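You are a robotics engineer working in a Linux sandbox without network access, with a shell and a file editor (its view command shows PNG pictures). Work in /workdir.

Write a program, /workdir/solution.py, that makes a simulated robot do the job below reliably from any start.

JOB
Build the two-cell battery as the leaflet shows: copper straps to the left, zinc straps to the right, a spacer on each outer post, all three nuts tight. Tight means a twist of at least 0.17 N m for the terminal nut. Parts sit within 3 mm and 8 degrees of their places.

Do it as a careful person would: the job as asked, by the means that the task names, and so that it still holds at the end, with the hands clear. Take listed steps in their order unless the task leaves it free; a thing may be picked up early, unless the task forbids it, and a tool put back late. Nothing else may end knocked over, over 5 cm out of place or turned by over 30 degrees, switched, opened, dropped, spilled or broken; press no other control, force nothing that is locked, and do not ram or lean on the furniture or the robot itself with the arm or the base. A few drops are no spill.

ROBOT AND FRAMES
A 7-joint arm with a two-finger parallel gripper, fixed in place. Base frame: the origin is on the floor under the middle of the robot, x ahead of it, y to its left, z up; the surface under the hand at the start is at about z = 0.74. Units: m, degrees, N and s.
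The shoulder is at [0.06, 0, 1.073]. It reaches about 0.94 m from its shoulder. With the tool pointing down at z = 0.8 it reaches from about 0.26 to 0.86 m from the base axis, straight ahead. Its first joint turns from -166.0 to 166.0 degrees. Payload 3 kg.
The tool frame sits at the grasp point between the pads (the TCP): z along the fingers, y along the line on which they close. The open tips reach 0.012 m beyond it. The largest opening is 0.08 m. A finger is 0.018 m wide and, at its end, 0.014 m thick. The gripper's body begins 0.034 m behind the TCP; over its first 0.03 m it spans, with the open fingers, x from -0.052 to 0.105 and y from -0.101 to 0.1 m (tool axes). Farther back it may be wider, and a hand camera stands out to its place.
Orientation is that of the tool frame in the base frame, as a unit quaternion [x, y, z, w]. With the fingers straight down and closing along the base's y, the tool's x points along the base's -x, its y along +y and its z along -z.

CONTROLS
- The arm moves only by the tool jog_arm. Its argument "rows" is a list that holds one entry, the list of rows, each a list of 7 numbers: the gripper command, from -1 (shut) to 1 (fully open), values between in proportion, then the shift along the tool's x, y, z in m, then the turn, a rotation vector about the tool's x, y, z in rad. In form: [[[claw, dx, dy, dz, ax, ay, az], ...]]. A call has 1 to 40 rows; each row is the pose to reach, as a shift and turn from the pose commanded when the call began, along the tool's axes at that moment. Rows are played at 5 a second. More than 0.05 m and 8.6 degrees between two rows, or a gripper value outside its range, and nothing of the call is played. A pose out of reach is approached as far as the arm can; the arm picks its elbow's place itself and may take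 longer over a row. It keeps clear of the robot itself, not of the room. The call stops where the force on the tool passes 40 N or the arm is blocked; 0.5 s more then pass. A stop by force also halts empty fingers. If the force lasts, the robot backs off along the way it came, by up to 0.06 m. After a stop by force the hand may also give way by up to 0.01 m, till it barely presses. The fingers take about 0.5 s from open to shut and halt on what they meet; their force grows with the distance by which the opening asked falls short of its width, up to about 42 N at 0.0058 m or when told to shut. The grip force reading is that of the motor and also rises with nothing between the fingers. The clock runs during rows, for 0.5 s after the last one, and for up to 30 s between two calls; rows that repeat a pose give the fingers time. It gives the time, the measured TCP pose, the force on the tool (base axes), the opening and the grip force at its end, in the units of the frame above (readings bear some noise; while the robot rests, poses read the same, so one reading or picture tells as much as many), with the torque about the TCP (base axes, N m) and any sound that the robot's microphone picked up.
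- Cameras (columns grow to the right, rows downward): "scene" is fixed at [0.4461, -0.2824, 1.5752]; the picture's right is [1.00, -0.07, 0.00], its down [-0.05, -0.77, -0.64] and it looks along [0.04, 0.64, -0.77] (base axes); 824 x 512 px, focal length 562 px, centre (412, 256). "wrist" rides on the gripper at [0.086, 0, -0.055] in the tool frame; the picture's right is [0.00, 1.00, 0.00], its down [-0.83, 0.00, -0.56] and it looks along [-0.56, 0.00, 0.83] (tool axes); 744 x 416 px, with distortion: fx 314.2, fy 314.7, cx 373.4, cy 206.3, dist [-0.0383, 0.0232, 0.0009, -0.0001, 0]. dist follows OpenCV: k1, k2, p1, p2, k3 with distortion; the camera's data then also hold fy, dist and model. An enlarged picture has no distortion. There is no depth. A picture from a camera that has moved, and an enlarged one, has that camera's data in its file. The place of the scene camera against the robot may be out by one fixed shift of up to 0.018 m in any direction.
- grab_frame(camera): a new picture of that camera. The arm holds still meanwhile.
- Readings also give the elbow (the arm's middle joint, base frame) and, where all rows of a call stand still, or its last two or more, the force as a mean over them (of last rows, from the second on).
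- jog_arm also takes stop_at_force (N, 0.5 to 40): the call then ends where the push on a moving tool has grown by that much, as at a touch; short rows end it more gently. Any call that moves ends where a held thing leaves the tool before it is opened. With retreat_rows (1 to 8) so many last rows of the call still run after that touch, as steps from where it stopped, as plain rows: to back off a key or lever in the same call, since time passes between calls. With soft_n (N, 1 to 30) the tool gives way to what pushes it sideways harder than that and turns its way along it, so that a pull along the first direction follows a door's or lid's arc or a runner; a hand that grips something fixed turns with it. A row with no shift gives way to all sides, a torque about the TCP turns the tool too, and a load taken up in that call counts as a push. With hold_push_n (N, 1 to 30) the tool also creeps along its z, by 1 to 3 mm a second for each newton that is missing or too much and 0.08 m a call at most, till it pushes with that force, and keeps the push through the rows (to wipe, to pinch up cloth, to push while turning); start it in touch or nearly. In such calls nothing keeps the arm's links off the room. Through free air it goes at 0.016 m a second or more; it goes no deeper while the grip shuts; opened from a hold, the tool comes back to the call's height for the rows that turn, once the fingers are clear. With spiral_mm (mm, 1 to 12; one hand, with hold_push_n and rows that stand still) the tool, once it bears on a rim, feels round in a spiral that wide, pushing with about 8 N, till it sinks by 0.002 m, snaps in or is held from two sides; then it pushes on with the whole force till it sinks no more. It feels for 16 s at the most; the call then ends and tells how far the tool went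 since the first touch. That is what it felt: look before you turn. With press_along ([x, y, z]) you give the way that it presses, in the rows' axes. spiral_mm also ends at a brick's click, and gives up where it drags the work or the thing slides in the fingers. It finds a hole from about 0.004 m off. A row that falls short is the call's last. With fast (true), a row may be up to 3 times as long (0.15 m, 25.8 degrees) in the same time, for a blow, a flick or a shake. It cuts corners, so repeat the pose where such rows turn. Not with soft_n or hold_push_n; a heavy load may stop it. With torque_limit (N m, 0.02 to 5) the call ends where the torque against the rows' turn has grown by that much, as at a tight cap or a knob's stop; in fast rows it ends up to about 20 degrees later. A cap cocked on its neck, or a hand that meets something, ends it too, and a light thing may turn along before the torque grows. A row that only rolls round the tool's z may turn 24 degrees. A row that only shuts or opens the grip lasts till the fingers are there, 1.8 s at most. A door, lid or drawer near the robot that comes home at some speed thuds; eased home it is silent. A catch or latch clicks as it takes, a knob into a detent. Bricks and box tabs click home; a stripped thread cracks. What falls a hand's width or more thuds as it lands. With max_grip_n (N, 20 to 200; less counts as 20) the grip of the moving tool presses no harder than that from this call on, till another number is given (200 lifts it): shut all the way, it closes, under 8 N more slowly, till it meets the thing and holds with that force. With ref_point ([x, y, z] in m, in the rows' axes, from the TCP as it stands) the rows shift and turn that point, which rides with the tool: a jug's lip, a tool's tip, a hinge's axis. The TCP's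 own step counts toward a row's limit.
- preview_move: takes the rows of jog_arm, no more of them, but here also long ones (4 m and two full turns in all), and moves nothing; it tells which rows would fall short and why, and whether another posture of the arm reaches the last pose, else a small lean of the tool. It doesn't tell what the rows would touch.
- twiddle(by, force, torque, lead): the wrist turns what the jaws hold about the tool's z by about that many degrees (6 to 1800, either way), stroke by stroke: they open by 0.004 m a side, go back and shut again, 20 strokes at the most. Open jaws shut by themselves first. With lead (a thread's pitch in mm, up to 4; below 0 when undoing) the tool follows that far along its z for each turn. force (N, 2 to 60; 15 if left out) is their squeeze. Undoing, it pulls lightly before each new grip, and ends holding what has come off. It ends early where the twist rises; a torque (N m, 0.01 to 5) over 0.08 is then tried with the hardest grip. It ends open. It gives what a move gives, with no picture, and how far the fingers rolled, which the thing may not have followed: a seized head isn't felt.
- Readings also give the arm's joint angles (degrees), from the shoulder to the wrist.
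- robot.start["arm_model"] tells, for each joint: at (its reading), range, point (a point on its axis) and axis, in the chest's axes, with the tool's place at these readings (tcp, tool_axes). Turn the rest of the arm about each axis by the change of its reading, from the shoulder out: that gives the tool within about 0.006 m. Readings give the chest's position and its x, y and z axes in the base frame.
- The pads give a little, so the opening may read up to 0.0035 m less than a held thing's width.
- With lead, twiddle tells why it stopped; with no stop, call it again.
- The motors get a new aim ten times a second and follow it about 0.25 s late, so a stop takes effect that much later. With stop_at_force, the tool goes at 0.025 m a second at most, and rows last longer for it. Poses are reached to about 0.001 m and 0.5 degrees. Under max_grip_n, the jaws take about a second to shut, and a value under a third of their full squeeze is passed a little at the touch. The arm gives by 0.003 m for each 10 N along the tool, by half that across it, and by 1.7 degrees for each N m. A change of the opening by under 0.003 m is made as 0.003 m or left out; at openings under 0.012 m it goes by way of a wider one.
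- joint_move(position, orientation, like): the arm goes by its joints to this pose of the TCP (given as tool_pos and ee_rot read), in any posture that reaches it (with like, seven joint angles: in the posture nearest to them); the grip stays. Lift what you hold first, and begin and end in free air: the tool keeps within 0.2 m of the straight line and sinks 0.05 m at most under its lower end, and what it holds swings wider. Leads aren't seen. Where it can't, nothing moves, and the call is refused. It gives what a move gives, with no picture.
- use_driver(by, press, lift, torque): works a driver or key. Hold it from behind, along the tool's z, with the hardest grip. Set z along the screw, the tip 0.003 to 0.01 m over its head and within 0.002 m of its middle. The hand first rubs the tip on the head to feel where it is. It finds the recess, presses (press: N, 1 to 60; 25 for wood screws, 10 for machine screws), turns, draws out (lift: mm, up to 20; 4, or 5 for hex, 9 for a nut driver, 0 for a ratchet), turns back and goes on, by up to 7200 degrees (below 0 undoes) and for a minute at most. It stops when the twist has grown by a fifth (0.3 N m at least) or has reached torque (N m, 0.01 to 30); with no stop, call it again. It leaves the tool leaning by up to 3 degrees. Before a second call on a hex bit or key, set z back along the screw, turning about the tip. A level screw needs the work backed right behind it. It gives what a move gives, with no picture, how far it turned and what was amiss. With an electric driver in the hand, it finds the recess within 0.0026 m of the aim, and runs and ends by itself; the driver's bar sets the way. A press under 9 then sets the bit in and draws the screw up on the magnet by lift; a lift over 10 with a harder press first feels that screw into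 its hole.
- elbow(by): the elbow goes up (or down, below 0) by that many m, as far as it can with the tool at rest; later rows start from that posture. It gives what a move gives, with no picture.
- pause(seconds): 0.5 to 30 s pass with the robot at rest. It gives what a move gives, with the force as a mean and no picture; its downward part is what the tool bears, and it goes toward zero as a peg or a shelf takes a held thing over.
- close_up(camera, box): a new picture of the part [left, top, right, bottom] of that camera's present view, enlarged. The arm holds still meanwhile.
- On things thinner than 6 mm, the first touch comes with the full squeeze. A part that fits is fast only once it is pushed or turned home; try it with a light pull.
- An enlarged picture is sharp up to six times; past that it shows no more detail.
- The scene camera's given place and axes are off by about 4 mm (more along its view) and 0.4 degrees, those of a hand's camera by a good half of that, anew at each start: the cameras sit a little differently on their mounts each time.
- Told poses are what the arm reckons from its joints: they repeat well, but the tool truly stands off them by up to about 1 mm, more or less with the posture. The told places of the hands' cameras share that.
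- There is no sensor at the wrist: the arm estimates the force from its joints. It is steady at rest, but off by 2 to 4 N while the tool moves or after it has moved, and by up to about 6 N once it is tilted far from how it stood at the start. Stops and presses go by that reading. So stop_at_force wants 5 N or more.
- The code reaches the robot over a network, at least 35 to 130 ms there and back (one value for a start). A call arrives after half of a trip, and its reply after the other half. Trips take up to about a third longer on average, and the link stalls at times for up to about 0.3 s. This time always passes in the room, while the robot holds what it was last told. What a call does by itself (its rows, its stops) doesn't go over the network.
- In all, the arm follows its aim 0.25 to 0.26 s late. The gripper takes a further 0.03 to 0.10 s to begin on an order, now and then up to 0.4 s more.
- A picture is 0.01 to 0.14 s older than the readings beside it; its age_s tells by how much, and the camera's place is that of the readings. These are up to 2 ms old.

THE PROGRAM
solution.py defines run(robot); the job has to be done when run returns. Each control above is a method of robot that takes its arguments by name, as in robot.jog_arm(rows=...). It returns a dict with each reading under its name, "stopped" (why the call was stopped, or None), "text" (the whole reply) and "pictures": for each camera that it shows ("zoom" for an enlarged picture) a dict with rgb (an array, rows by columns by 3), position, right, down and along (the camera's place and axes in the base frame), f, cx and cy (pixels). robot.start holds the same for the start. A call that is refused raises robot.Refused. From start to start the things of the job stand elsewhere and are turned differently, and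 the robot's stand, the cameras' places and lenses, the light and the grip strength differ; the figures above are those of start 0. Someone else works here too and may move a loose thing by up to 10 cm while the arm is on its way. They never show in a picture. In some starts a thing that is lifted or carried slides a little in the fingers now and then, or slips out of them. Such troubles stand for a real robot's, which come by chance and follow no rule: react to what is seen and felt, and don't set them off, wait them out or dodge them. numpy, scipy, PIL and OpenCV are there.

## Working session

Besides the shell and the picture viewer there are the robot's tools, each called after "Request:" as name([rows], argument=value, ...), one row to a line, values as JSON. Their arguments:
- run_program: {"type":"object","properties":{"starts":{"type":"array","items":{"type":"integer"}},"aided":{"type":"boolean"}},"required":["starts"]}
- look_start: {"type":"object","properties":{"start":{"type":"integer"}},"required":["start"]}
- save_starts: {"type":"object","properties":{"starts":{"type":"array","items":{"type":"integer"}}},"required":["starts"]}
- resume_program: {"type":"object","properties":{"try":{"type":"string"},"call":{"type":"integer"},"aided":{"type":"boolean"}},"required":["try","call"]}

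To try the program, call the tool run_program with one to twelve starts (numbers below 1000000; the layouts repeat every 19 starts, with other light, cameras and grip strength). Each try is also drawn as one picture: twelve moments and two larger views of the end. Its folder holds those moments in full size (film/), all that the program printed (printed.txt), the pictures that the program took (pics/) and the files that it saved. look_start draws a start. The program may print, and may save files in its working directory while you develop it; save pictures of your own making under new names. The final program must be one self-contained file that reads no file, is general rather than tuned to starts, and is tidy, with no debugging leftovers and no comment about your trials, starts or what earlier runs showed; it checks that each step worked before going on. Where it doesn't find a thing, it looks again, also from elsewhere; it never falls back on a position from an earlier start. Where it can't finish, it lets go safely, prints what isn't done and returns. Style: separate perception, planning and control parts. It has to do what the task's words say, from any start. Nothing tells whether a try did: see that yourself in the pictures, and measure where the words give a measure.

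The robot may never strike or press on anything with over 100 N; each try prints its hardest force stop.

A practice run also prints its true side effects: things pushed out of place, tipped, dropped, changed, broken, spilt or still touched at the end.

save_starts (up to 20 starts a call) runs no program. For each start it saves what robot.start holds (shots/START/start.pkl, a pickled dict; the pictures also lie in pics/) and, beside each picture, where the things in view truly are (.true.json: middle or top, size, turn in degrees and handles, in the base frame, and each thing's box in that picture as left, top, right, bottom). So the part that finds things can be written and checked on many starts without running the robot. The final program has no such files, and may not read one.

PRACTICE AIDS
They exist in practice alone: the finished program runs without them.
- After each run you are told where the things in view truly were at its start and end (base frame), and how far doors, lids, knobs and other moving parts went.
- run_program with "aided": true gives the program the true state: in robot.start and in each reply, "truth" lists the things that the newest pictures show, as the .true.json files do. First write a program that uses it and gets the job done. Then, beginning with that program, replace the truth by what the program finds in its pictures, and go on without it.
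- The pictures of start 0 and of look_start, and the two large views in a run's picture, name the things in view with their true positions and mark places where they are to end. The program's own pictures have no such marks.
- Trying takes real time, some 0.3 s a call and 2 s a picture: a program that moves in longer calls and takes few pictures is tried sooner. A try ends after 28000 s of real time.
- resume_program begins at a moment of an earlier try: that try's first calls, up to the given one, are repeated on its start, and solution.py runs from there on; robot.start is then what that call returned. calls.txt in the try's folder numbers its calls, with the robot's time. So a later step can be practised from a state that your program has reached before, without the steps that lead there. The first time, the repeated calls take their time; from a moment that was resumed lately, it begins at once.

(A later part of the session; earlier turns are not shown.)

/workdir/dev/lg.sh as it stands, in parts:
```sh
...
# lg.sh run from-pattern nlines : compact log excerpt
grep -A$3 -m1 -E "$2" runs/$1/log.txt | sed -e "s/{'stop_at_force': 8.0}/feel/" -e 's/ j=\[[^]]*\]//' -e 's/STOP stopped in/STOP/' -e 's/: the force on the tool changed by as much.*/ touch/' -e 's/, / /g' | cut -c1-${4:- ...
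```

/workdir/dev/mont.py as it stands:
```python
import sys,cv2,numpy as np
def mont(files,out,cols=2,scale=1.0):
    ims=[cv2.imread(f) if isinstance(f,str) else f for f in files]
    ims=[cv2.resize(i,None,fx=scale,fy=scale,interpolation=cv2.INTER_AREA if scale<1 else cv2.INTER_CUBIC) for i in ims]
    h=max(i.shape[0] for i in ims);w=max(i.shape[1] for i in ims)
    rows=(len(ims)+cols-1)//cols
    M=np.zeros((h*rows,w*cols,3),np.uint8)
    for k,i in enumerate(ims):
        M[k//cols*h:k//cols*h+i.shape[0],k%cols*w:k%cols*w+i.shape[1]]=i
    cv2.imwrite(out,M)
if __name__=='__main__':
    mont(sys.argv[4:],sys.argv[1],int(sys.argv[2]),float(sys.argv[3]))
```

```bash
cd /workdir; sed -n 283,382p runs/039_start188/log.txt | sed -e "s/{'stop_at_force': 8.0}/feel/" -e 's/ j=\[[^]]*\]//' | cut -c1-200; ls runs/039_start188 | head -30
```

```text
== right spacer direct cost 1.9 depth 0.0055 off 0.0000 tilt 0/0 roll 12/52 r 0.60 at [0.567 0.329 0.756]  [real 802 cpu 112 s 424 MB]
#183 jog n=18  t=468 p=[0.5674, 0.3281, 0.8213] F=[0.8, 0.4, 0.9] M=0.16 g=0 w=0.0798  
#184 look v047 f=1642
  locate spacer q0.87 s0.99 moved [-0.2 0.2 -0.0] rot [ 0. -0. -0.] lean 0.0 TRUTH d=[1.6 -0.2 -0.1] tilt 0
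#185 jog n=3  t=470 p=[0.5664, 0.3296, 0.8215] F=[2.1, 1.1, 1.3] M=-0.17 g=0 w=0.0297  
#186 jog n=15 feel t=473 p=[0.567, 0.3288, 0.766] F=[0.5, 0.2, 1.5] M=-0.07 g=0 w=0.0297  
#187 jog n=1 {'max_grip_n': 60.0} t=474 p=[0.567, 0.3289, 0.766] F=[0.6, 0.2, 1.3] M=-0.09 g=44 w=0.0189  
INJECT at 0.121
!! right spacer: the part slipped out of the fingers
#189 jog n=1  t=479 p=[0.5678, 0.3321, 0.8921] F=[1.4, -0.1, -0.7] M=-0.10 g=0 w=0.0099  
#190 jog n=10 feel t=482 p=[0.5679, 0.3316, 0.9219] F=[1.5, 0.7, -1.0] M=-0.22 g=0 w=0.0099  
#191 jog n=10  t=484 p=[0.5542, 0.3315, 0.9801] F=[0.2, 0.7, 0.6] M=-0.23 g=0 w=0.0800  
#192 look v048 f=311
#193 jog n=16  t=488 p=[0.5686, 0.3177, 0.9793] F=[1.4, 0.8, 2.2] M=-0.19 g=0 w=0.0800  
#194 look v049 f=311
  locate rod block q0.84 s1.70 moved [-0.0 0.2 -0.1] rot [ 0.   0.1 -0. ] lean 0.0 TRUTH d=[1.9 0.5 0.2] tilt 0
  locate parts board q0.82 s1.98 moved [-0.1 0.2 -0.2] rot [ 0. -0.  0.] lean 0.1 TRUTH d=[1.2 0.5 -0.8] tilt 0
  locate zinc rod q0.79 s0.93 moved [0.3 0.3 -0.1] rot [-0.  -0.1 -0.5] lean 0.0 TRUTH d=[1.7 0.1 0.6] tilt 0 dyaw -0.4
  locate zinc rod q0.77 s0.82 moved [0.7 0.4 -0.4] rot [ 0.  -0.1 -0.5] lean 0.0 TRUTH d=[2.0 0.4 0.4] tilt 0 dyaw -0.4
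  locate nut q0.78 s1.56 moved [0.2 -0.1 0.3] rot [-0.  0.  0.] lean 0.0 TRUTH d=[0.8 0.4 0.2] tilt 0
  locate nut q0.82 s1.75 moved [0.4 0.0 -0.2] rot [-0.  0. -0.] lean 0.0 TRUTH d=[1.3 0.2 -0.0] tilt 0
  locate nut q0.85 s1.67 moved [0.6 -0.4 0.3] rot [0. 0. 0.] lean 0.0 TRUTH d=[1.7 -0.2 0.9] tilt 0
  search spacer anyhow q0.91 s2.0 [0.567 0.329 0.757] l13 TRUTH d=[1.2 0.5 1.0] tilt 0 | q0.91 s2.0 [0.567 0.328 0.756] l0 TRUTH d=[1.2 0.4 0.5] tilt 0 | q0.91 s2.0 [0.567 0.328 0.756] l0 TRUTH d=[1.2
== right spacer direct cost 1.7 depth 0.0041 off 0.0003 tilt 4/10 roll 20/37 r 0.60 at [0.567 0.329 0.757]  [real 841 cpu 119 s 424 MB]
#195 jog n=16  t=498 p=[0.5674, 0.323, 0.8235] F=[1.2, -0.2, 1.6] M=-0.02 g=0 w=0.0800  
#196 look v050 f=1594
  locate spacer q0.86 s0.99 moved [0.1 -0.6 -0.8] rot [  6.7 -11.5   0. ] lean 0.0 TRUTH d=[1.2 -0.1 0.3] tilt 0
== right spacer direct cost 2.0 depth 0.0035 off 0.0000 tilt 0/0 roll 50/52 r 0.60 at [0.567 0.328 0.756]  [real 855 cpu 121 s 424 MB]
#197 jog n=21  t=505 p=[0.5672, 0.3278, 0.824] F=[1.7, 0.3, 1.3] M=-0.08 g=0 w=0.0800  
#198 look v051 f=1654
  locate spacer q0.90 s0.99 moved [0.2 0.1 -0.4] rot [-0.  0.  0.] lean 0.0 TRUTH d=[1.4 -0.0 -0.1] tilt 0
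#199 jog n=3  t=507 p=[0.5673, 0.3278, 0.824] F=[1.6, 0.3, 1.4] M=-0.07 g=0 w=0.0306  
#200 jog n=15 feel t=510 p=[0.5674, 0.3283, 0.7678] F=[1.6, -0.5, 1.9] M=0.00 g=0 w=0.0306  
#201 jog n=1 {'max_grip_n': 60.0} t=511 p=[0.5674, 0.3282, 0.7679] F=[1.3, -0.3, 0.6] M=-0.22 g=44 w=0.0184  
#202 jog n=16  t=515 p=[0.6003, 0.4165, 0.8926] F=[2.1, -0.9, -0.4] M=-0.04 g=44 w=0.0184  
#203 look v052 f=1454
  locate_held spacer q0.86 s0.77 moved [0.3 -0.2 1.0] rot [-1.4  0.2  1.2] lean 1.3 TRUTH d=[1.6 -0.7 0.1] tilt 2
#204 jog n=2  t=516 p=[0.6006, 0.4165, 0.8913] F=[2.0, 0.1, -0.1] M=-0.12 g=44 w=0.0184  
#205 jog n=4 feel t=518 p=[0.6009, 0.4164, 0.8884] F=[1.8, 0.7, 0.6] M=-0.04 g=44 w=0.0184  
#206 look v053 f=984
  locate_held spacer q0.86 s0.77 moved [0.1 0.1 -0.1] rot [-0.1 -0.   0.2] lean 0.4 TRUTH d=[1.4 -0.0 -0.2] tilt 0
  fit_shape post q0.74 s0.48 moved [0.4 -0.1 -0.1] rot [-0.  0. -0.] lean 0.0 
#207 jog n=6  t=520 p=[0.6003, 0.4163, 0.876] F=[2.3, -0.3, 2.4] M=-0.13 g=44 w=0.0184  
#208 jog n=2  t=521 p=[0.6003, 0.4163, 0.8747] F=[1.2, -0.5, 2.3] M=0.01 g=44 w=0.0184  
#209 jog n=21 feel t=525 p=[0.6008, 0.4162, 0.858] F=[1.0, 0.5, 1.1] M=0.04 g=44 w=0.0184  
#210 jog n=1  t=526 p=[0.6008, 0.4161, 0.858] F=[1.1, 0.6, 1.2] M=0.05 g=0 w=0.0306  
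#211 jog n=10 feel t=529 p=[0.6002, 0.4169, 0.8876] F=[1.4, 1.6, -2.3] M=-0.32 g=0 w=0.0306  
#212 jog n=4  t=530 p=[0.6, 0.417, 0.9124] F=[1.0, -0.8, -1.5] M=-0.16 g=0 w=0.0796  
#213 look v054 f=1654
  locate spacer q0.86 s0.73 moved [1.0 0.2 0.1] rot [-0. -0. -0.] lean 0.0 TRUTH d=[1.7 0.2 0.1] tilt 0
  SITS right spacer [0.6 0.9 0.1] lean 0.0 yaw 0.0
  SITS right spacer [0.6 0.9 0.1] lean 0.0 yaw 0.0
== left zinc rod direct cost 0.9 depth 0.0166 off 0.0003 tilt 10/10 roll 113/85 r 0.80 at [0.759 0.388 0.745]  [real 918 cpu 123 s 424 MB]
#214 jog n=11  t=534 p=[0.7518, 0.3937, 0.8995] F=[1.2, 0.6, 0.6] M=-0.33 g=0 w=0.0796  
#215 look v055 f=640
  locate zinc rod q0.89 s0.85 moved [-0.5 -0.4 0.3] rot [-0.   0.   0.5] lean 0.0 TRUTH d=[1.3 -0.1 0.9] tilt 0 dyaw 0.1
#216 jog n=3  t=536 p=[0.7506, 0.3946, 0.8999] F=[2.9, 0.4, -0.5] M=-0.21 g=0 w=0.0246  
#217 jog n=15 feel t=539 p=[0.7582, 0.388, 0.8461] F=[1.9, 0.1, 1.0] M=-0.34 g=0 w=0.0246  
#218 jog n=1 {'max_grip_n': 60.0} t=540 p=[0.7583, 0.3881, 0.8462] F=[2.2, 0.0, 0.9] M=-0.32 g=45 w=0.0133  
INJECT at 0.084
!! left zinc rod: the part slipped out of the fingers
#220 jog n=1  t=545 p=[0.7584, 0.388, 0.9631] F=[2.4, 0.8, -0.5] M=-0.10 g=0 w=0.0099  
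#221 jog n=10 feel t=547 p=[0.7543, 0.3917, 0.993] F=[2.4, -0.8, -2.3] M=-0.35 g=0 w=0.0099  
#222 jog n=19  t=552 p=[0.7016, 0.3898, 0.9731] F=[2.0, 1.5, 0.5] M=-0.03 g=0 w=0.0800  
#223 jog n=5  t=553 p=[0.6903, 0.3891, 0.9689] F=[0.5, 0.7, 0.6] M=0.19 g=0 w=0.0800  
#224 look v056 f=311
#225 jog n=19  t=558 p=[0.7574, 0.3795, 0.9777] F=[1.7, 0.6, -0.9] M=-0.05 g=0 w=0.0800  
#226 jog n=4  t=559 p=[0.7686, 0.3775, 0.9798] F=[2.3, -0.6, -0.5] M=-0.13 g=0 w=0.0800  
#227 look v057 f=311
  locate rod block q0.84 s1.86 moved [-0.3 -0.3 0.4] rot [-0.  0. -0.] lean 0.0 TRUTH d=[1.7 0.2 0.6] tilt 0
  locate parts board q0.17 s0.92 moved [6.5 3.9 0.8] rot [-0.   0.1 -1.8] lean 0.0 TRUTH d=[22.7 35.4 -0.0] tilt 0
  locate zinc rod q0.74 s1.64 moved [-0.8 -0.6 0.5] rot [0.  0.  0.5] lean 0.0 TRUTH d=[1.3 -0.0 0.9] tilt 0 dyaw 0.0
  locate nut q0.10 s0.42 moved [6.6 0.6 -0.4] rot [ 0. -0.  0.] lean 0.0 TRUTH d=[9.4 11.0 -0.2] tilt 0
  locate nut q0.00 s0.00 moved [0.0 0.0 0.0] rot [ 0. -0. -0.] lean 0.0 TRUTH d=[12.3 21.2 -0.0] tilt 0
  locate nut q0.00 s0.02 moved [0.0 0.0 -0.9] rot [-0. -0. -0.] lean 0.0 TRUTH d=[1.7 -0.2 0.0] tilt 0
  search parts board anyhow 
  search zinc rod anyhow q0.80 s1.6 [0.759 0.389 0.745] l0 TRUTH d=[1.3 -0.3 0.8] tilt 0 dyaw -0.5 | q0.80 s1.6 [0.759 0.389 0.745] l0 TRUTH d=[1.3 -0.3 0.8] tilt 0 dyaw -0.5 | q0.56 s1.6 [0.787 0.388
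#228 jog n=16  t=574 p=[0.6126, 0.2178, 1.0285] F=[1.4, 0.8, 0.8] M=-0.12 g=0 w=0.0800  
#229 look v058 f=311
#230 jog n=11  t=578 p=[0.4386, 0.3935, 1.0271] F=[1.4, -0.5, 0.7] M=-0.08 g=0 w=0.0800  
#231 look v059 f=311
#232 jog n=11  t=580 p=[0.2627, 0.5682, 1.0268] F=[1.6, -0.4, 0.7] M=-0.10 g=0 w=0.0800  
#233 look v060 f=311
#234 jog n=8  t=583 p=[0.378, 0.6821, 1.0096] F=[0.5, 0.3, 0.5] M=-0.02 g=0 w=0.0800  
#235 look v061 f=311
#236 jog n=11  t=586 p=[0.5753, 0.531, 1.0204] F=[1.1, 0.5, 0.8] M=-0.06 g=0 w=0.0800  
#237 look v062 f=311
#238 jog n=11  t=590 p=[0.7282, 0.3322, 1.012] F=[0.9, 1.0, -0.5] M=-0.19 g=0 w=0.0800  
#239 look v063 f=311
  locate rod block q0.89 s3.24 moved [0.2 0.1 -0.4] rot [-0.1 -0.   0. ] lean 0.1 TRUTH d=[1.8 0.3 0.3] tilt 0
  locate zinc rod q0.74 s1.71 moved [0.3 0.1 -0.4] rot [-0.  -0.  -0.1] lean 0.0 TRUTH d=[1.6 -0.0 0.5] tilt 0 dyaw -0.1
  locate nut q0.31 s2.60 moved [-1.1 -1.9 -0.5] rot [ 0. -0. -0.] lean 0.0 TRUTH d=[1.7 8.5 -0.3] tilt 0
  locate nut q0.15 s2.55 moved [4.8 -5.1 -0.1] rot [ 0. -0. -0.] lean 0.0 TRUTH d=[17.2 16.1 -0.1] tilt 0
  locate nut q0.84 s3.42 moved [-0.2 0.4 -0.8] rot [-0.  0. -0.] lean 0.0 TRUTH d=[1.4 0.2 0.1] tilt 0
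  locate zinc rod q0.77 s2.47 moved [-0.0 -0.1 -0.1] rot [ 0.  -0.   0.5] lean 0.0 TRUTH d=[1.4 -0.2 0.7] tilt 0 dyaw -0.0
  search parts board anyhow q0.84 s3.3 [0.514 0.332 0.739] l0 TRUTH d=[0.6 1.0 -0.7] tilt 0 | q0.71 s3.2 [0.514 0.332 0.739] l0 TRUTH d=[0.7 0.9 -0.8] tilt 0 | q0.49 s3.3 [0.572 0.32  0.74 ] l0 TRUTH 
  search nut anyhow q0.83 s2.6 [0.492 0.352 0.748] l0 TRUTH d=[1.1 0.8 -0.4] tilt 0 | q0.83 s2.6 [0.492 0.352 0.748] l0 TRUTH d=[1.0 0.7 -0.3] tilt 0 | q0.83 s2.6 [0.492 0.352 0.748] l0 TRUTH d=[1.0 0
== left zinc rod direct cost 0.9 depth 0.0166 off 0.0003 tilt 10/10 roll 114/85 r 0.80 at [0.759 0.388 0.745]  [real 1043 cpu 154 s 424 MB]
#240 jog n=18  t=612 p=[0.7513, 0.3942, 0.8997] F=[1.0, -0.4, 0.7] M=-0.05 g=0 w=0.0800  
#241 look v064 f=642
calls.txt
film
film.png
fits.pkl
log.txt
pics
printed.txt
scene.pkl
scene_103.pkl
scene_124.pkl
scene_140.pkl
scene_152.pkl
scene_166.pkl
scene_182.pkl
scene_194.pkl
scene_196.pkl
scene_213.pkl
scene_239.pkl
scene_260.pkl
scene_279.pkl
scene_291.pkl
scene_309.pkl
scene_327.pkl
scene_339.pkl
scene_341.pkl
scene_35.pkl
scene_51.pkl
scene_64.pkl
scene_86.pkl
solution.py
```

```bash
cd /workdir; cat /tmp/mont.py; ls runs/039_start188/pics | wc -l; ls runs/039_start188/pics | sed -n 45,64p; python /tmp/mont.py runs/039_start188 49 51 52 55 56 58
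```

```text
import sys,cv2,numpy as np
d=sys.argv[1]; names=sys.argv[2:]
ims=[]
for n in names:
    im=cv2.imread(f'{d}/pics/{n}_zoom.png')
    s=min(500/im.shape[1],380/im.shape[0]); im=cv2.resize(im,None,fx=s,fy=s,interpolation=cv2.INTER_AREA)
    c=np.zeros((380,500,3),np.uint8); c[:im.shape[0],:im.shape[1]]=im
    cv2.putText(c,n,(5,20),0,.7,(0,255,255),2); ims.append(c)
while len(ims)%3: ims.append(np.zeros((380,500,3),np.uint8))
cv2.imwrite('/tmp/m.png',np.vstack([np.hstack(ims[i:i+3]) for i in range(0,len(ims),3)]))
196
092_zoom.json
092_zoom.png
096_zoom.json
096_zoom.png
100_zoom.json
100_zoom.png
102_zoom.json
102_zoom.png
108_zoom.json
108_zoom.png
110_zoom.json
110_zoom.png
116_zoom.json
116_zoom.png
127_zoom.json
127_zoom.png
130_zoom.json
130_zoom.png
137_zoom.json
137_zoom.png[ WARN:0@0.014] global loadsave.cpp:275 findDecoder imread_('runs/039_start188/pics/49_zoom.png'): can't open/read file: check file path/integrity
Traceback (most recent call last):
  File "/tmp/mont.py", line 6, in <module>
    s=min(500/im.shape[1],380/im.shape[0]); im=cv2.resize(im,None,fx=s,fy=s,interpolation=cv2.INTER_AREA)
              ^^^^^^^^
AttributeError: 'NoneType' object has no attribute 'shape'
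```

```bash
cd /workdir; cat dev/src/70_job.py
```

```text
# ======================================================================================
# Control: the job
# ======================================================================================

TRIES = 16
SNUG, TIGHT = 0.15, 0.19


class Builder:
    """Fills the seats one after another, and checks each before it goes on."""

    def __init__(self, robot):
        self.arm = Arm(robot)
        self.lookout = Lookout(self.arm)
        self.todo = leaflet_steps()
        self.doubts = []
        self.setbacks = 0

    @property
    def scene(self):
        return self.lookout.scene

    @property
    def base(self):
        return self.lookout.base.pose

    def build(self):
        self.lookout.survey()
        while self.todo:
            seat, setbacks = self.todo[0], self.setbacks
            self.persist(seat)
            self.todo.pop(0)
            if seat.shape is ROD and self.setbacks > setbacks:
                self.recheck_pot(seat)

    def recheck_pot(self, seat):
        """A rod that went astray may have shifted its pot. Then both have to go in anew."""
        place = (self.base @ seat.pose)[:3, 3]
        pot, rod = (min(self.scene.all(shape), key=lambda thing: span(thing.pose[:3, 3], place))
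                    for shape in (POT, ROD))
        its_seats = [other for other in leaflet_steps() if sits(pot, other, self.base)]
        self.lookout.glance_at(pot)
        for other in its_seats:
            if not sits(pot, other, self.base):
                pot.settled = rod.settled = False
                self.todo[:0] = [other, seat]

    def persist(self, seat):
        """Works on a seat till it is filled, and recovers from setbacks."""
        for _ in range(TRIES):
            try:
                if self.fill(seat):
                    return
            except Setback as setback:
                print(f"{seat.name}: {setback}")
                place = self.arm.tool[:3, 3]
                if not self.free_hand() or self.lookout.missing():
                    self.lookout.look_around(place, Thing(seat.shape, self.base @ seat.pose))
            self.setbacks += 1
        raise Stuck(f"the {seat.name} did not work out")

    def fill(self, seat):
        """Brings a part to the seat, or on its way there. Tells whether the step is done."""
        part = next((thing for thing in self.scene.things if sits(thing, seat, self.base)), None)
        if part:
            self.lookout.examine(part)
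        else:
            transfer = self.choose(seat)
            if not self.approach(transfer):
                return False
            self.pick(transfer)
            if transfer.seat is not seat:
                self.set_down(transfer.target)
                return False
            part = self.put(transfer.target, seat)
        if sits(part, seat, self.base) and seat.shape is JAR and self.setbacks:
            self.sound(part)
        part.settled = sits(part, seat, self.base) and (
            seat.shape is not NUT or self.tighten(part, seat))
        return part.settled

    def choose(self, seat):
        """The next transfer for a seat. While there is none, the parts get a look and a push."""
        for turned in (0.0, 70.0, -60.0, 30.0, -30.0):
            transfer = plan_step(seat, self.base, self.scene)
            if not transfer:
                self.lookout.reconsider(seat.shape, turned)
                transfer = (plan_step(seat, self.base, self.scene)
                            or plan_step(seat, self.base, self.scene, clearing=True))
            if transfer:
                return transfer
            if not any(self.push(part) for part in self.scene.loose(seat.shape)):
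                self.scene.barred.clear()
        raise Stuck(f"there is no {seat.shape.name} that the hand can get at")

    def push(self, part):
        """Pushes a part toward the open and finds it again. Tells whether there was a way."""
        arm, stroke = self.arm, plan_push(part, self.scene)
        if not stroke:
            return False
        start, end = stroke
        self.lookout.travel(backed_off(start))
        arm.shut(GRIP)
        if not arm.feel(start):
            arm.move(end, stride=0.002, stop_at_force=TOUCH)
        arm.feel(shifted(arm.aim, 0.03 * UP + 0.15 * (start - end)[:3, 3]))
        self.lookout.look_around(part.pose[:3, 3])
        return True

    def approach(self, transfer):
        """Takes a close look at the part. Tells whether the plan for it still holds."""
        planned = transfer.part.pose @ transfer.grip
        self.arm.opening = WIDEST
        self.lookout.travel(backed_off(planned))
        self.lookout.inspect(transfer.part)
        distance, angle = separation(planned, transfer.part.pose @ transfer.grip)
        return distance < 0.005 and angle < 8.0

    def pick(self, transfer):
        arm, part = self.arm, transfer.part
        grasp = part.pose @ transfer.grip
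        across, arm.opening = transfer.jaws
        arm.play(np.array([backed_off(grasp)] * 3))
        if arm.feel(grasp):
            self.scene.barred.append(grasp)
            raise Setback("the hand met something on its way to the part")
        arm.shut(GRIP if across > 0.03 else FIRM_GRIP)
        if abs(arm.width - across) > min(0.004, 0.6 * across):
            raise Setback("the fingers missed the part")
        self.scene.take(part)
        arm.load = Thing(part.shape, invert(transfer.grip))

    def carry_over(self, target):
        """Brings the held part over a target. Gives how far it is above it."""
        lift = CARRY_Z - apply(target, self.arm.load.shape.hull)[:, 2].min()
        self.lookout.travel(self.arm.holding(target, lift))
        return lift

    def put(self, target, seat):
        """Carries the held part to a seat and lets go of it there."""
        arm = self.arm
        lift = self.carry_over(target)
        for wary in (True, True, False):
            self.lookout.inspect_load()
            arm.hover(arm.holding(target, lift))
            self.lower(target, seat, wary)
            if arm.has_lowered(target):
                return self.release(shifted(target, -seat.early * UP))
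            self.setbacks += 1
            arm.move(at_height(arm.aim, arm.holding(target, lift)[2, 3]), stride=0.01)
        raise Setback("the part does not go down")

    def lower(self, target, seat, wary):
        """Lowers the held part over its stud or into its hollow, as far as it will go.

        A lug that misses its stud gives way too easily to be felt, so a wary try watches it.
        """
        arm = self.arm
        if seat.post is not None:
            if arm.feel(arm.holding(target, seat.depth + 0.016)):
                return
            target = shifted(target, self.lookout.inspect_load(self.base @ pose(seat.post * EX)))
        elif arm.feel(arm.holding(target, seat.depth + 0.003)):
            return
        arm.hover(arm.holding(target, seat.depth + 0.003))
        if wary and seat.shape.lug and seat.post is not None:
            if self.lookout.lug_has_moved():
                return
            arm.creep(arm.holding(target, seat.depth - 0.0035))
            if self.lookout.lug_has_moved():
                return
        if arm.creep(arm.holding(target)) and not arm.has_lowered(target):
            arm.grope()

    def set_down(self, target):
        """Puts the held part on the table by touch, or a rod back into its block."""
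        arm = self.arm
        if arm.load.shape is ROD and lean(target) < 20.0:
            self.put(target, SOCKET)
            return
        lift = self.carry_over(target)
        with suppress(Setback):
            self.lookout.inspect_load()
        arm.hover(arm.holding(target, lift))
        if not arm.feel(arm.holding(target, 0.006)):
            arm.hover(arm.holding(target, 0.006))
            arm.creep(arm.holding(target, -0.006))
        self.release(target)

    def release(self, place):
        """Lets go of the held part, draws back and looks how it has come to rest."""
        arm, part = self.arm, Thing(self.arm.load.shape, place)
        self.scene.things.append(part)
        arm.open(openings(part.shape)[1])
        arm.feel(backed_off(arm.aim, 0.03))
        arm.opening = WIDEST
        arm.move(backed_off(arm.aim, BACK_OFF - 0.03))
        self.lookout.inspect(part)
        return part

    def sound(self, jar):
        """Glass shows too little to tell a jar's mouth from its floor, so the fingers feel."""
        arm, inside = self.arm, plan_sounding(jar, self.scene)
        self.lookout.travel(backed_off(inside))
        arm.shut(GRIP)
        arm.feel(backed_off(inside, 0.012))
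        if arm.creep(inside):
            jar.pose = end_for_end(JAR, jar.pose)
        arm.move(backed_off(inside))

    def run_down(self, nut, home):
        """Runs a nut down its stud. Tells whether it has come down on the straps."""
        for _ in range(4):
            with self.hand_at(nut, home):
                snug = self.arm.twiddle(1800.0, SNUG)
            if nut.pose[2, 3] - home[2] < (0.002 if snug else 0.001):
                return True
        return False

    def tighten(self, nut, seat):
        """Runs a nut down, wrenches it and tries its twist. Tells whether it is home."""
        home = apply(self.base @ seat.pose, -THREAD * UP)
        if not self.run_down(nut, home):
            return False
        for _ in range(6):
            with self.hand_at(nut, home):
                self.arm.wrench()
                tight = self.arm.twiddle(720.0, TIGHT)
            if tight:
                return True
        self.doubts.append(f"the {seat.name} could not be felt to be tight")
        return True

    @contextmanager
    def hand_at(self, nut, home):
        """Has the open fingers round a nut on its stud; then draws back and looks at the nut."""
        arm, grasp = self.arm, plan_twiddle(np.r_[home[:2], nut.pose[2, 3]])
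        arm.opening = openings(NUT)[1]
        self.lookout.travel(backed_off(grasp, 0.03))
        if arm.feel(grasp):
            raise Setback("the hand met something on its way to the nut")
        wrist = arm.wrist
        yield
        nut.pose = shifted(nut.pose, (arm.tool - grasp)[2, 3] * UP)
        arm.feel(backed_off(arm.aim, 0.03))
        arm.wind_to(wrist)
        self.lookout.inspect(nut)

    def free_hand(self):
        """Sets down what the hand holds and draws back. Tells whether a part was set down."""
        arm = self.arm
        with suppress(Setback):
            if arm.load:
                self.set_down(plan_set_down(arm.load, self.scene))
                return True
        with suppress(Setback):
            if arm.load:
                arm.feel(at_height(arm.aim, TABLE_Z))
        arm.open(min(arm.width + 2 * FINGER_GAP, WIDEST))
        arm.feel(backed_off(arm.aim, 0.03))
        return False

    def withdraw(self):
        if self.scene:
            self.free_hand()
            self.arm.move(at_height(self.arm.aim, max(self.arm.aim[2, 3], TABLE_Z + 0.25)))


def run(robot):
    builder = Builder(robot)
    try:
        builder.build()
    except (Stuck, robot.Refused) as trouble:
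        print(f"Stopped: {trouble}")
    builder.withdraw()
    if builder.todo or builder.doubts:
        print("Not done:", ", ".join(builder.doubts + [seat.name for seat in builder.todo]))
    else:
        print("The battery is built and its three nuts are tight.")
```

```bash
cd /workdir; ls runs/039_start188/pics | grep png | tr '\n' ' '; grep -n -E "^#(19[0-9]|20[0-9]|21[0-9]|22[0-9]) look" runs/039_start188/log.txt; sed -n 1,5p runs/039_start188/calls.txt; sed -n 195,230p runs/039_start188/calls.txt | cut -c1-140
```

```text
000_scene.png 000_wrist.png 002_zoom.png 005_zoom.png 007_zoom.png 010_zoom.png 012_zoom.png 015_zoom.png 017_zoom.png 020_zoom.png 022_zoom.png 025_zoom.png 028_zoom.png 035_zoom.png 045_zoom.png 048_zoom.png 054_zoom.png 066_zoom.png 069_zoom.png 080_zoom.png 082_zoom.png 085_zoom.png 092_zoom.png 096_zoom.png 100_zoom.png 102_zoom.png 108_zoom.png 110_zoom.png 116_zoom.png 127_zoom.png 130_zoom.png 137_zoom.png 140_zoom.png 143_zoom.png 145_zoom.png 151_zoom.png 154_zoom.png 159_zoom.png 169_zoom.png 171_zoom.png 180_zoom.png 182_zoom.png 185_zoom.png 190_zoom.png 198_zoom.png 200_zoom.png 206_zoom.png 209_zoom.png 215_zoom.png 217_zoom.png 226_zoom.png 228_zoom.png 231_zoom.png 233_zoom.png 238_zoom.png 241_zoom.png 249_zoom.png 251_zoom.png 261_zoom.png 264_zoom.png 266_zoom.png 268_zoom.png 270_zoom.png 273_zoom.png 275_zoom.png 277_zoom.png 279_zoom.png 285_zoom.png 289_zoom.png 291_zoom.png 293_zoom.png 298_zoom.png 299_zoom.png 302_zoom.png 307_zoom.png 310_zoom.png 312_zoom.png 314_zoom.png 319_zoom.png 322_zoom.png 330_zoom.png 332_zoom.png 334_zoom.png 340_zoom.png 344_zoom.png 351_zoom.png 353_zoom.png 358_zoom.png 363_zoom.png 370_zoom.png 372_zoom.png 380_zoom.png 383_zoom.png 385_zoom.png 387_zoom.png 392_zoom.png 396_zoom.png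 403_zoom.png 295:#192 look v048 f=311
297:#194 look v049 f=311
308:#196 look v050 f=1594
312:#198 look v051 f=1654
318:#203 look v052 f=1454
322:#206 look v053 f=984
331:#213 look v054 f=1654
337:#215 look v055 f=640
348:#224 look v056 f=311
351:#227 look v057 f=311
361:#229 look v058 f=311
1 3.1 s jog_arm
2 3.1 s close_up
3 7.4 s jog_arm
4 7.4 s close_up
5 10.3 s jog_arm
195 498.3 s jog_arm
196 498.4 s close_up
197 505.4 s jog_arm
198 505.4 s close_up
199 506.8 s jog_arm
200 510.4 s jog_arm
201 511.3 s jog_arm
202 515.2 s jog_arm
203 515.2 s close_up
204 516.3 s jog_arm
205 517.7 s jog_arm
206 517.8 s close_up
207 519.8 s jog_arm
208 520.7 s jog_arm
209 525.4 s jog_arm
210 526.4 s jog_arm
211 528.9 s jog_arm
212 530.3 s jog_arm
213 530.3 s close_up
214 534.4 s jog_arm
215 534.4 s close_up
216 535.9 s jog_arm
217 539.4 s jog_arm
218 540.4 s jog_arm
219 543.8 s jog_arm
220 544.7 s jog_arm
221 547.3 s jog_arm
222 551.8 s jog_arm
223 553.4 s jog_arm
224 553.4 s close_up
225 557.9 s jog_arm
226 559.3 s jog_arm
227 559.3 s close_up
228 574.5 s jog_arm
229 574.5 s close_up
230 577.5 s jog_arm
```

```bash
cd /workdir; cat dev/src/50_arm.py dev/src/60_lookout.py
```

```text
# ======================================================================================
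# Control: the arm and its camera
# ======================================================================================

TOUCH, GRIP, WRENCH_GRIP, FIRM_GRIP = 8.0, 22.0, 32.0, 60.0
OUT_OF_REACH = "the pose is out of reach"


class Setback(Exception):
    """A step went wrong in a way that a new look and another try may mend."""


class Stuck(Exception):
    """The job cannot go on."""


def paced(leg, stride):
    """Poses along a leg, a row apart, that start and end gently."""
    distance, angle = separation(leg[:-1], leg[1:])
    effort = np.r_[0.0, np.cumsum(np.maximum(distance / stride, angle / 7.0) + 1e-9)]
    if effort[-1] < 0.002:
        return leg[:0]
    count = int(np.ceil(effort[-1]))
    pace = np.ones(1) if effort[-1] < 0.3 else np.r_[0.3, 0.7, np.ones(count - 1), 0.7, 0.3]
    marks = np.minimum(np.cumsum(pace) / pace.sum(), 1.0) * effort[-1]
    place = np.column_stack([np.interp(marks, effort, leg[:, k, 3]) for k in range(3)])
    return pose(place, Slerp(effort, Rotation.from_matrix(leg[:, :3, :3]))(marks).as_matrix())


class Arm:
    """Moves the tool through poses in the base frame, and takes pictures.

    Tool is the measured pose and load the held part, in the tool's frame. Aim stands for the
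    commanded pose; it is drawn toward the measured one, so that errors do not add up.
    """

    def __init__(self, robot):
        self.robot = robot
        self.camera = Camera()
        self.leans = False
        self.note(robot.start)
        self.aim = self.tool
        self.opening = WIDEST
        self.load = None
        lens = robot.start["pictures"]["wrist"]
        self.lens = lens["f"], np.array([lens["cx"], lens["cy"]])
        self.picture_size = np.array(lens["rgb"].shape[1::-1])

    def note(self, reply):
        self.tool = pose(reply["tool_pos"], Rotation.from_quat(reply["ee_rot"]).as_matrix())
        self.width = reply["width"]
        self.wrist = reply["joint angles"][-1]
        self.squeeze = reply["grip_force"]
        leant, self.leans = self.leans, "leant on" in reply["text"]
        return reply["stopped"] or ("the arm touched something" if self.leans > leant else "")

    def rows(self, poses):
        relative = invert(self.aim) @ poses
        claw = np.full(len(poses), np.clip(2.0 * self.opening / WIDEST - 1.0, -1.0, 1.0))
        turns = Rotation.from_matrix(relative[:, :3, :3]).as_rotvec()
        return [np.column_stack([claw, relative[:, :3, 3], turns]).tolist()]

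    def holding(self, place, lift=0.0):
        """The tool's pose that has the load at a place, or that much above it."""
        return shifted(place, lift * UP) @ invert(self.load.pose)

    def has_lowered(self, place):
        return self.tool[2, 3] - self.holding(place)[2, 3] < 0.0025

    def play(self, poses, **options):
        """Plays poses as rows. Gives the reason if the arm stopped on the way."""
        while len(poses):
            count = np.argmax(np.r_[separation(self.aim, poses[:40])[1] > 120.0, True])
            batch, poses, width = poses[:count], poses[count:], self.width
            stopped = self.note(self.robot.jog_arm(rows=self.rows(batch), **options))
            distance, angle = separation(self.tool, batch[-1])
            astray = distance > 0.002 or angle > 1.5
            self.aim = self.tool if stopped or astray else midway(batch[-1], self.tool)
            if self.load and ("left the tool" in stopped or self.width < 0.001):
                self.load = None
                raise Setback("the part slipped out of the fingers")
            if self.load and abs(self.width - width) > 0.003:
                raise Setback("the part has turned in the fingers")
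            if stopped or distance > 0.01 or angle > 5.0:
                return stopped or OUT_OF_REACH
        return None

    def move(self, goal, stride=0.03, **options):
        return self.play(paced(np.array([self.aim, goal]), stride), **options)

    def feel(self, goal):
        """Moves slowly, and stops at a touch."""
        return self.move(goal, stride=0.005, stop_at_force=TOUCH)

    def creep(self, goal):
        """Moves so slowly that a touch stays light."""
        return self.move(goal, stride=0.001, stop_at_force=TOUCH)

    def hover(self, goal):
        """Trims the pose till the tool is at the goal as nearly as it can be."""
        for _ in range(2):
            distance, angle = separation(self.tool, goal)
            if distance + 0.0005 * angle > 0.0006:
                self.play(np.r_[paced(np.array([self.aim, goal]), 0.01), goal[None]])

    def grope(self):
        """Presses the load down lightly, and feels round for the way in."""
        self.play(np.array([self.aim] * 10), hold_push_n=5.0, spiral_mm=3.0,
                  press_along=(-UP @ self.aim[:3, :3]).tolist())
        self.aim = self.tool

    def follow(self, legs):
        if not legs:
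            return OUT_OF_REACH
        up, across, down = legs
        return self.play(np.r_[paced(up, 0.02), paced(across, 0.035), paced(down, 0.025)])

    def swing(self, goal):
        """Goes straight to a pose high up, and rolls the wrist the way that it can go."""
        shares = np.linspace(0.0, 1.0, 20)
        self.play(paced(blend(self.aim, goal, shares, shares), 0.04))

    def unwind(self):
        """Rises and goes back to the first posture, which frees a wrist that has rolled over.

        Till then, such a wrist can only rise with the tool in line with the forearm.
        """
        start = self.robot.start
        if self.move(at_height(self.aim, max(self.aim[2, 3], SHOULDER[2] + 0.05))):
            ahead, yaw = azimuth(self.aim[:3, 3]), swing_and_yaw(self.aim)[1]
            self.swing(pose(SHOULDER + 0.55 * heading(ahead) + 0.05 * UP,
                            turn(heading(ahead - 90.0), 55.0) @ hand_rotation(yaw)))
        if self.tool[2, 3] > CARRY_Z + 0.15:
            with suppress(self.robot.Refused):
                self.note(self.robot.joint_move(
                    position=start["tool_pos"], orientation=start["ee_rot"],
                    like=start["joint angles"]))
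                self.aim = self.tool

    def open(self, opening):
        self.opening, self.load = opening, None
        self.play(self.aim[None])

    def shut(self, force):
        self.opening = 0.0
        self.play(self.aim[None], max_grip_n=force)

    def twiddle(self, angle, torque):
        """Runs a nut along its thread. Tells whether the twist rose to the torque."""
        lead = float(1000 * np.sign(angle) * THREAD_LEAD)
        stopped = self.note(self.robot.twiddle(by=angle, force=15.0, torque=torque, lead=lead))
        self.aim = self.tool
        self.open(openings(NUT)[1])
        return "twist" in stopped

    def wrench(self):
        """Turns a nut on with a hard grip, till the fingers slide round it.

        A weaker hand slides sooner and gains less with each stroke, so it takes more of them.
        """
        rolls = self.aim @ pose(rotation=turn(UP, steps(0.0, 200.0, 8.0)))
        for done in itertools.count(1):
            self.shut(WRENCH_GRIP)
            strokes = 5 if self.squeeze > WRENCH_GRIP - 2.0 else 12
            stopped = self.play(rolls)
            self.open(openings(NUT)[1])
            if stopped or self.play(rolls[::-1]):
                raise Setback("the hand met something while it turned the nut")
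            if done >= strokes:
                return

    def wind_to(self, wrist):
        """Rolls the tool till the last joint has that angle."""
        rolls = pose(rotation=turn(UP, np.linspace(0.0, wrist - self.wrist, 9)))
        self.play(paced(self.aim @ rolls, 0.01))

    def look(self, points=None):
        """A picture that is enlarged to hold the given points, or else the whole view."""
        low, high = np.zeros(2), self.picture_size
        if points is not None:
            local = apply(invert(self.tool @ CAMERA_MOUNT), points)
            uv = local[:, :2] / np.maximum(local[:, 2:], 0.01) * self.lens[0] + self.lens[1]
            uv = np.clip(uv, 0, self.picture_size)
            size = np.clip(np.ptp(uv, axis=0) + 40, self.picture_size / 6, self.picture_size)
            low = np.clip((uv.min(axis=0) + uv.max(axis=0) - size) / 2, 0, high - size)
            high = low + size
        reply = self.robot.close_up(camera="wrist", box=[float(v) for v in (*low, *high)])
        corners = [grid(*zip(np.add(box.low, -0.0007), np.add(box.high, 0.0007)))
                   for box in fingers(self.width, self.width)]
        return View(reply["pictures"]["zoom"], self.camera, [apply(self.tool, c) for c in corners])


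# ======================================================================================
# Control: keeping track of the scene
# ======================================================================================

KIT = {BLOCK: 1, BOARD: 1, SLEEVE: 2, POT: 2, ROD: 2, NUT: 3, SPACER: 2, JAR: 2}


class Lookout:
    """Moves the camera about and keeps the scene up to date."""

    def __init__(self, arm):
        self.arm = arm
        self.scene = None
        self.base = None

    def travel(self, goal):
        """Goes to a pose over all things. If there is no way, tries from the first posture."""
        arm = self.arm
        points = apply(arm.load.pose, arm.load.shape.hull) if arm.load else np.zeros((0, 3))
        stopped = arm.follow(route(arm.aim, goal, self.scene, points))
        if stopped == OUT_OF_REACH:
            arm.unwind()
            stopped = arm.follow(route(arm.aim, goal, self.scene, points))
        if stopped:
            self.scene.barred.append(goal)
            raise Setback(f"the arm did not get there: {stopped}")

    def views_of(self, points, distance, yaws):
        """Whole views of some points, from those sides that the arm can get to."""
        ground, views = Ground(self.scene), []
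        self.arm.opening = WIDEST
        for point, yaw in zip(points, yaws):
            goal = vantage(point, distance, ground, yaw)
            if goal is not None:
                with suppress(Setback):
                    self.travel(goal)
                    views.append(self.arm.look())
        return views

    def sweep(self, turned=0.0):
        """Views that together show all of the table that the arm can reach."""
        table, side = self.scene.table, 0.27 * self.scene.table_size[1]
        points = [(x, y * side, TABLE_Z + 0.02) for x, y in (
            (0.15, -1), (0.15, 0), (0.15, 1), (0.38, 1), (0.38, 0), (0.38, -1))]
        return self.views_of(apply(table, points), 0.36, [bearing(table[:3, 0]) + turned] * 6)

    def overview(self, direction):
        """From high up: the table, the light's colour and the leaflet."""
        high = SHOULDER + 0.42 * heading(direction) + 0.18 * UP
        self.arm.swing(pose(high, hand_rotation(direction, -8.0)))
        view = self.arm.look()
        self.arm.camera.cast = np.median(view.tint[blue_pixels(view)], axis=0)
        scene = find_table([view])
        leaflet = scene and scene.table_size.min() > 0.5 and find_leaflet([view], scene)
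        if leaflet:
            scene.things.append(leaflet)
            self.scene = scene

    def find_base(self, views):
        """Finds the base, and looks at it from three sides to calibrate the camera."""
        fits = search(BASE, views, self.scene, count=3)
        if not fits:
            return []
        base, more = Thing(BASE, fits[0].pose, settled=True), []
        self.scene.things.append(base)
        middle = base.pose[:3, 3]
        for turned in (-85.0, 0.0, 85.0):
            with suppress(Setback):
                self.travel(pose(middle + 0.23 * UP, hand_rotation(azimuth(middle) + turned)))
                more.append(self.arm.look())
        base.pose = calibrate(self.arm.camera, base.pose, more)
        if base.pose is None:
            self.scene.things.remove(base)
            return more
        self.base = base
        for leaflet in self.scene.all(LEAFLET):
            leaflet.pose = locate_leaflet(leaflet.pose, views + more, self.scene.besides(leaflet))
        return more

    def missing(self):
        return {shape: count - len(self.scene.all(shape)) for shape, count in KIT.items()
                if count > len(self.scene.all(shape))}

    def review(self, views, anyhow, near=None):
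        """Drops what the views show to be gone, and searches them for what is missing."""
        scene = self.scene
        for thing in [t for t in scene.things if t.shape in KIT and not t.settled]:
            fit = locate(thing.shape, thing.pose, views, scene.besides(thing))
            if fit.seen > 0.6 and fit.quality < FAIR:
                scene.things.remove(thing)
            elif fit.seen > 0.6:
                thing.pose = fit.pose
        for shape, count in self.missing().items():
            for fit in search(shape, views, scene, near, anyhow, 2 * count + 2):
                if shape not in self.missing() or clashes(shape, fit.pose[None], scene)[0]:
                    continue
                scene.things.append(Thing(shape, fit.pose))
                if anyhow and shape in PARTS and (fit.quality < SURE or fit.seen < 1.0):
                    with suppress(Setback):
                        self.examine(scene.things[-1])

    def survey(self):
        """Finds the table, the base and all the parts."""
        table = find_table([View(self.arm.robot.start["pictures"]["scene"], Camera())])
        middle = apply(table.table, table.table_size[0] / 2 * EX) if table else self.arm.aim[:3, 3]
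        for turned in (0.0, -15.0, 15.0, -40.0, 40.0):
            if not self.scene:
                self.overview(azimuth(middle) + turned)
        if not self.scene:
            raise Stuck("the table and the leaflet are not to be seen")
        self.take_stock(anyhow=False)
        if not self.base:
            raise Stuck("the base is not to be seen")

    def take_stock(self, anyhow=True):
        """Looks over the whole table, from other sides too while something is missing."""
        for turned in (0.0, 70.0, -60.0):
            views = self.sweep(turned)
            if views and not self.base:
                views += self.find_base(views)
            if views and self.base:
                self.review(views, anyhow or turned != 0.0)
                if not self.missing():
                    return

    def look_around(self, point, hunch=None):
        """After trouble at some point: looks there, and all over if that isn't enough.

        The hunch is a part on its seat, where a lost one may have come to rest.
        """
        point = np.r_[point[:2], TABLE_Z + 0.03]
        views = self.views_of([point] * 2, 0.3, azimuth(point) + np.array([-30.0, 60.0]))
        if views:
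            self.review(views, anyhow=True, near=(point, 0.22))
        if hunch and hunch.shape in self.missing() and span(point, hunch.pose[:3, 3]) < 0.04:
            fit = locate(hunch.shape, hunch.pose, views, self.scene.besides())
            if fit.quality > FAIR + 0.1 and fit.seen > 0.3:
                self.scene.things.append(Thing(hunch.shape, fit.pose))
        if self.missing():
            self.take_stock()

    def inspect(self, thing, stay=False):
        """Takes a close look at a thing from where the hand is, or else from a better place.

        Only a look at one of its ends tells for sure where a pot has its mouth.
        """
        shape, others, here = thing.shape, self.scene.besides(thing), self.arm.aim
        view = self.arm.look(apply(thing.pose, shape.hull))
        fit = locate(shape, thing.pose, [view], others)
        end_on = shows_end(shape, fit.pose, view)
        if shape in (POT, NUT):
            fit = right_way_up(shape, fit, [view], others, 1.0 if shape is POT and end_on else 1.35)
        unsure = fit.seen < 0.1 or (shape is POT and fit.quality >= FAIR and not end_on)
        twin = any(other is shape and separation(place, fit.pose)[0] < shape.body.radius / 2
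                   for other, place in others)
        if unsure and not stay:
            self.examine(thing)
            self.travel(here)
        elif fit.seen < 0.1 or fit.quality < FAIR or twin:
            self.scene.things.remove(thing)
            raise Setback(f"the {shape.name} is not where it should be")
        else:
            thing.pose = fit.pose

    def glance_at(self, thing):
        """Follows a thing that may have been nudged. A poor view leaves it as it was."""
        view = self.arm.look(apply(thing.pose, thing.shape.hull))
        fit = locate(thing.shape, thing.pose, [view], self.scene.besides(thing))
        if fit.seen > 0.1 and fit.quality > FAIR:
            thing.pose = fit.pose

    def examine(self, thing, turned=0.0):
        """Goes to a thing and inspects it."""
        middle = apply(thing.pose, thing.shape.middle)
        yaw, slant = azimuth(middle) + turned, 15.0
        if thing.shape is POT and abs(lean(thing.pose) - 90.0) < 40.0:
            ends = bearing(thing.pose[:3, 2]) + np.array([0.0, 180.0])
            yaw, slant = ends[np.abs(wrap(ends - yaw)).argmin()], 45.0
        goal = vantage(middle, 0.2, Ground(self.scene), yaw, slant)
        if goal is None:
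            self.scene.things.remove(thing)
            raise Setback(f"the {thing.shape.name} cannot be looked at")
        self.arm.opening = WIDEST
        self.travel(goal)
        self.inspect(thing, stay=True)

    def reconsider(self, shape, turned):
        """Looks anew at the loose parts of a kind, and all over if some thing is missing."""
        for thing in self.scene.loose(shape):
            with suppress(Setback):
                self.examine(thing, turned)
        if self.missing():
            self.take_stock()

    def inspect_load(self, post=None):
        """Finds how the part sits in the fingers. Gives how far the post is off its place."""
        arm, load = self.arm, self.arm.load
        points = apply(arm.tool @ load.pose, load.shape.hull)
        if post is not None:
            points = np.r_[points, apply(post, POST.hull[POST.hull[:, 2] > FLANGE_TOP + 0.004])]
        view = arm.look(points)
        fit = locate_held(load.shape, arm.tool, load.pose, view, self.scene.besides())
        hold = invert(arm.tool) @ fit.pose
        if fit.quality < FAIR or separation(invert(hold), invert(load.pose))[0] > 0.011:
            raise Setback("the part is not where it was gripped")
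        load.pose = hold
        if post is None:
            return np.zeros(3)
        return locate_post(post, view, [*self.scene.besides(self.base), (load.shape, fit.pose)])

    def lug_has_moved(self):
        """Whether the held part's lug is seen to have left its place in the hand."""
        arm, load = self.arm, self.arm.load
        place, lug = arm.tool @ load.pose, load.shape.lug.middle
        view = arm.look(apply(place, load.shape.hull))
        fit = locate_held(load.shape, arm.tool, load.pose, view, self.scene.besides())
        shift = np.linalg.norm(apply(fit.pose, lug) - apply(place, lug))
        if fit.quality < FAIR or shift < 0.0015:
            return False
        load.pose = invert(arm.tool) @ fit.pose
        return True
```

```bash
cd /workdir; python /tmp/mont.py runs/039_start188 228 233 238 241 261 266; cat runs/039_start188/printed.txt | tail -30 | cut -c1-400
```

```text
left copper sleeve: the part slipped out of the fingers
right porous pot: the part slipped out of the fingers
right spacer: the part slipped out of the fingers
left zinc rod: the part slipped out of the fingers
left nut: the part slipped out of the fingers
right nut: the part slipped out of the fingers
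The battery is built and its three nuts are tight.
real 1479 cpu 193 s 424 MB sim 854.1
```

View /tmp/m.png

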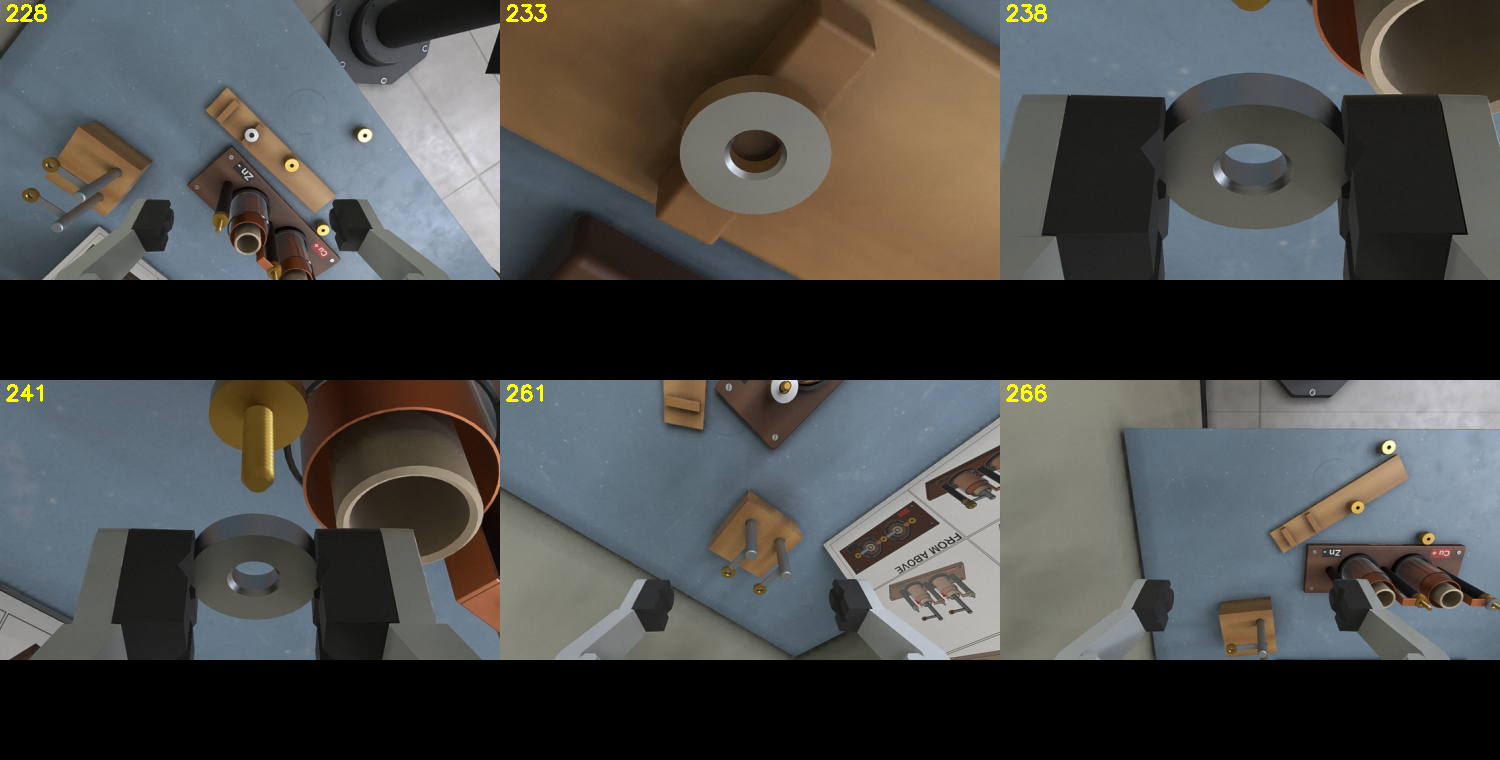

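```bash
cd /workdir; grep -h -E "^== (left|right) spacer" runs/03[2-9]*/log.txt | awk '{print $4,$7,$8,$11,$12,$13,$14}' | sort | uniq -c | sort -k1nr | head -40; grep -n -i -E "BOARD|SPACER" dev/src/20_shapes.py
```

```text
      1 direct depth 0.0035 tilt 0/0 roll 45/47
      1 direct depth 0.0035 tilt 0/0 roll 46/42
      1 direct depth 0.0035 tilt 0/0 roll 46/52
      1 direct depth 0.0035 tilt 0/0 roll 47/39
      1 direct depth 0.0035 tilt 0/0 roll 49/44
      1 direct depth 0.0035 tilt 0/0 roll 50/52
      1 direct depth 0.0035 tilt 0/0 roll 55/39
      1 direct depth 0.0035 tilt 0/0 roll 71/49
      1 direct depth 0.0035 tilt 0/0 roll 72/49
      1 direct depth 0.0035 tilt 0/0 roll 73/44
      1 direct depth 0.0041 tilt 10/10 roll 2/43
      1 direct depth 0.0041 tilt 4/10 roll 20/37
      1 direct depth 0.0055 tilt 0/0 roll -3/47
      1 direct depth 0.0055 tilt 0/0 roll -5/48
      1 direct depth 0.0055 tilt 0/0 roll -8/49
      1 direct depth 0.0055 tilt 0/0 roll 10/50
      1 direct depth 0.0055 tilt 0/0 roll 11/39
      1 direct depth 0.0055 tilt 0/0 roll 12/52
      1 direct depth 0.0055 tilt 0/0 roll 13/50
      1 direct depth 0.0055 tilt 0/0 roll 17/51
      1 direct depth 0.0055 tilt 0/0 roll 2/39
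      1 direct depth 0.0055 tilt 0/0 roll 20/48
      1 direct depth 0.0055 tilt 0/0 roll 23/47
      1 direct depth 0.0055 tilt 0/0 roll 25/44
      1 direct depth 0.0055 tilt 0/0 roll 26/39
      1 direct depth 0.0055 tilt 0/0 roll 26/44
      1 direct depth 0.0055 tilt 0/0 roll 32/49
      1 direct depth 0.0055 tilt 0/0 roll 35/50
      1 direct depth 0.0055 tilt 0/0 roll 4/38
      1 direct depth 0.0055 tilt 0/0 roll 5/46
      1 direct depth 0.0055 tilt 0/0 roll 7/38
      1 direct depth 0.0055 tilt 0/0 roll 9/48
246:SPACER = Shape("spacer", [Tube("steel", 0.01005, 0.0, 0.004, bore=0.00347, sink=0.0007)], 0.0008)
251:PARTS = (JAR, SLEEVE, POT, ROD, SPACER, NUT)
263:BOARD = Shape("parts board", [
```

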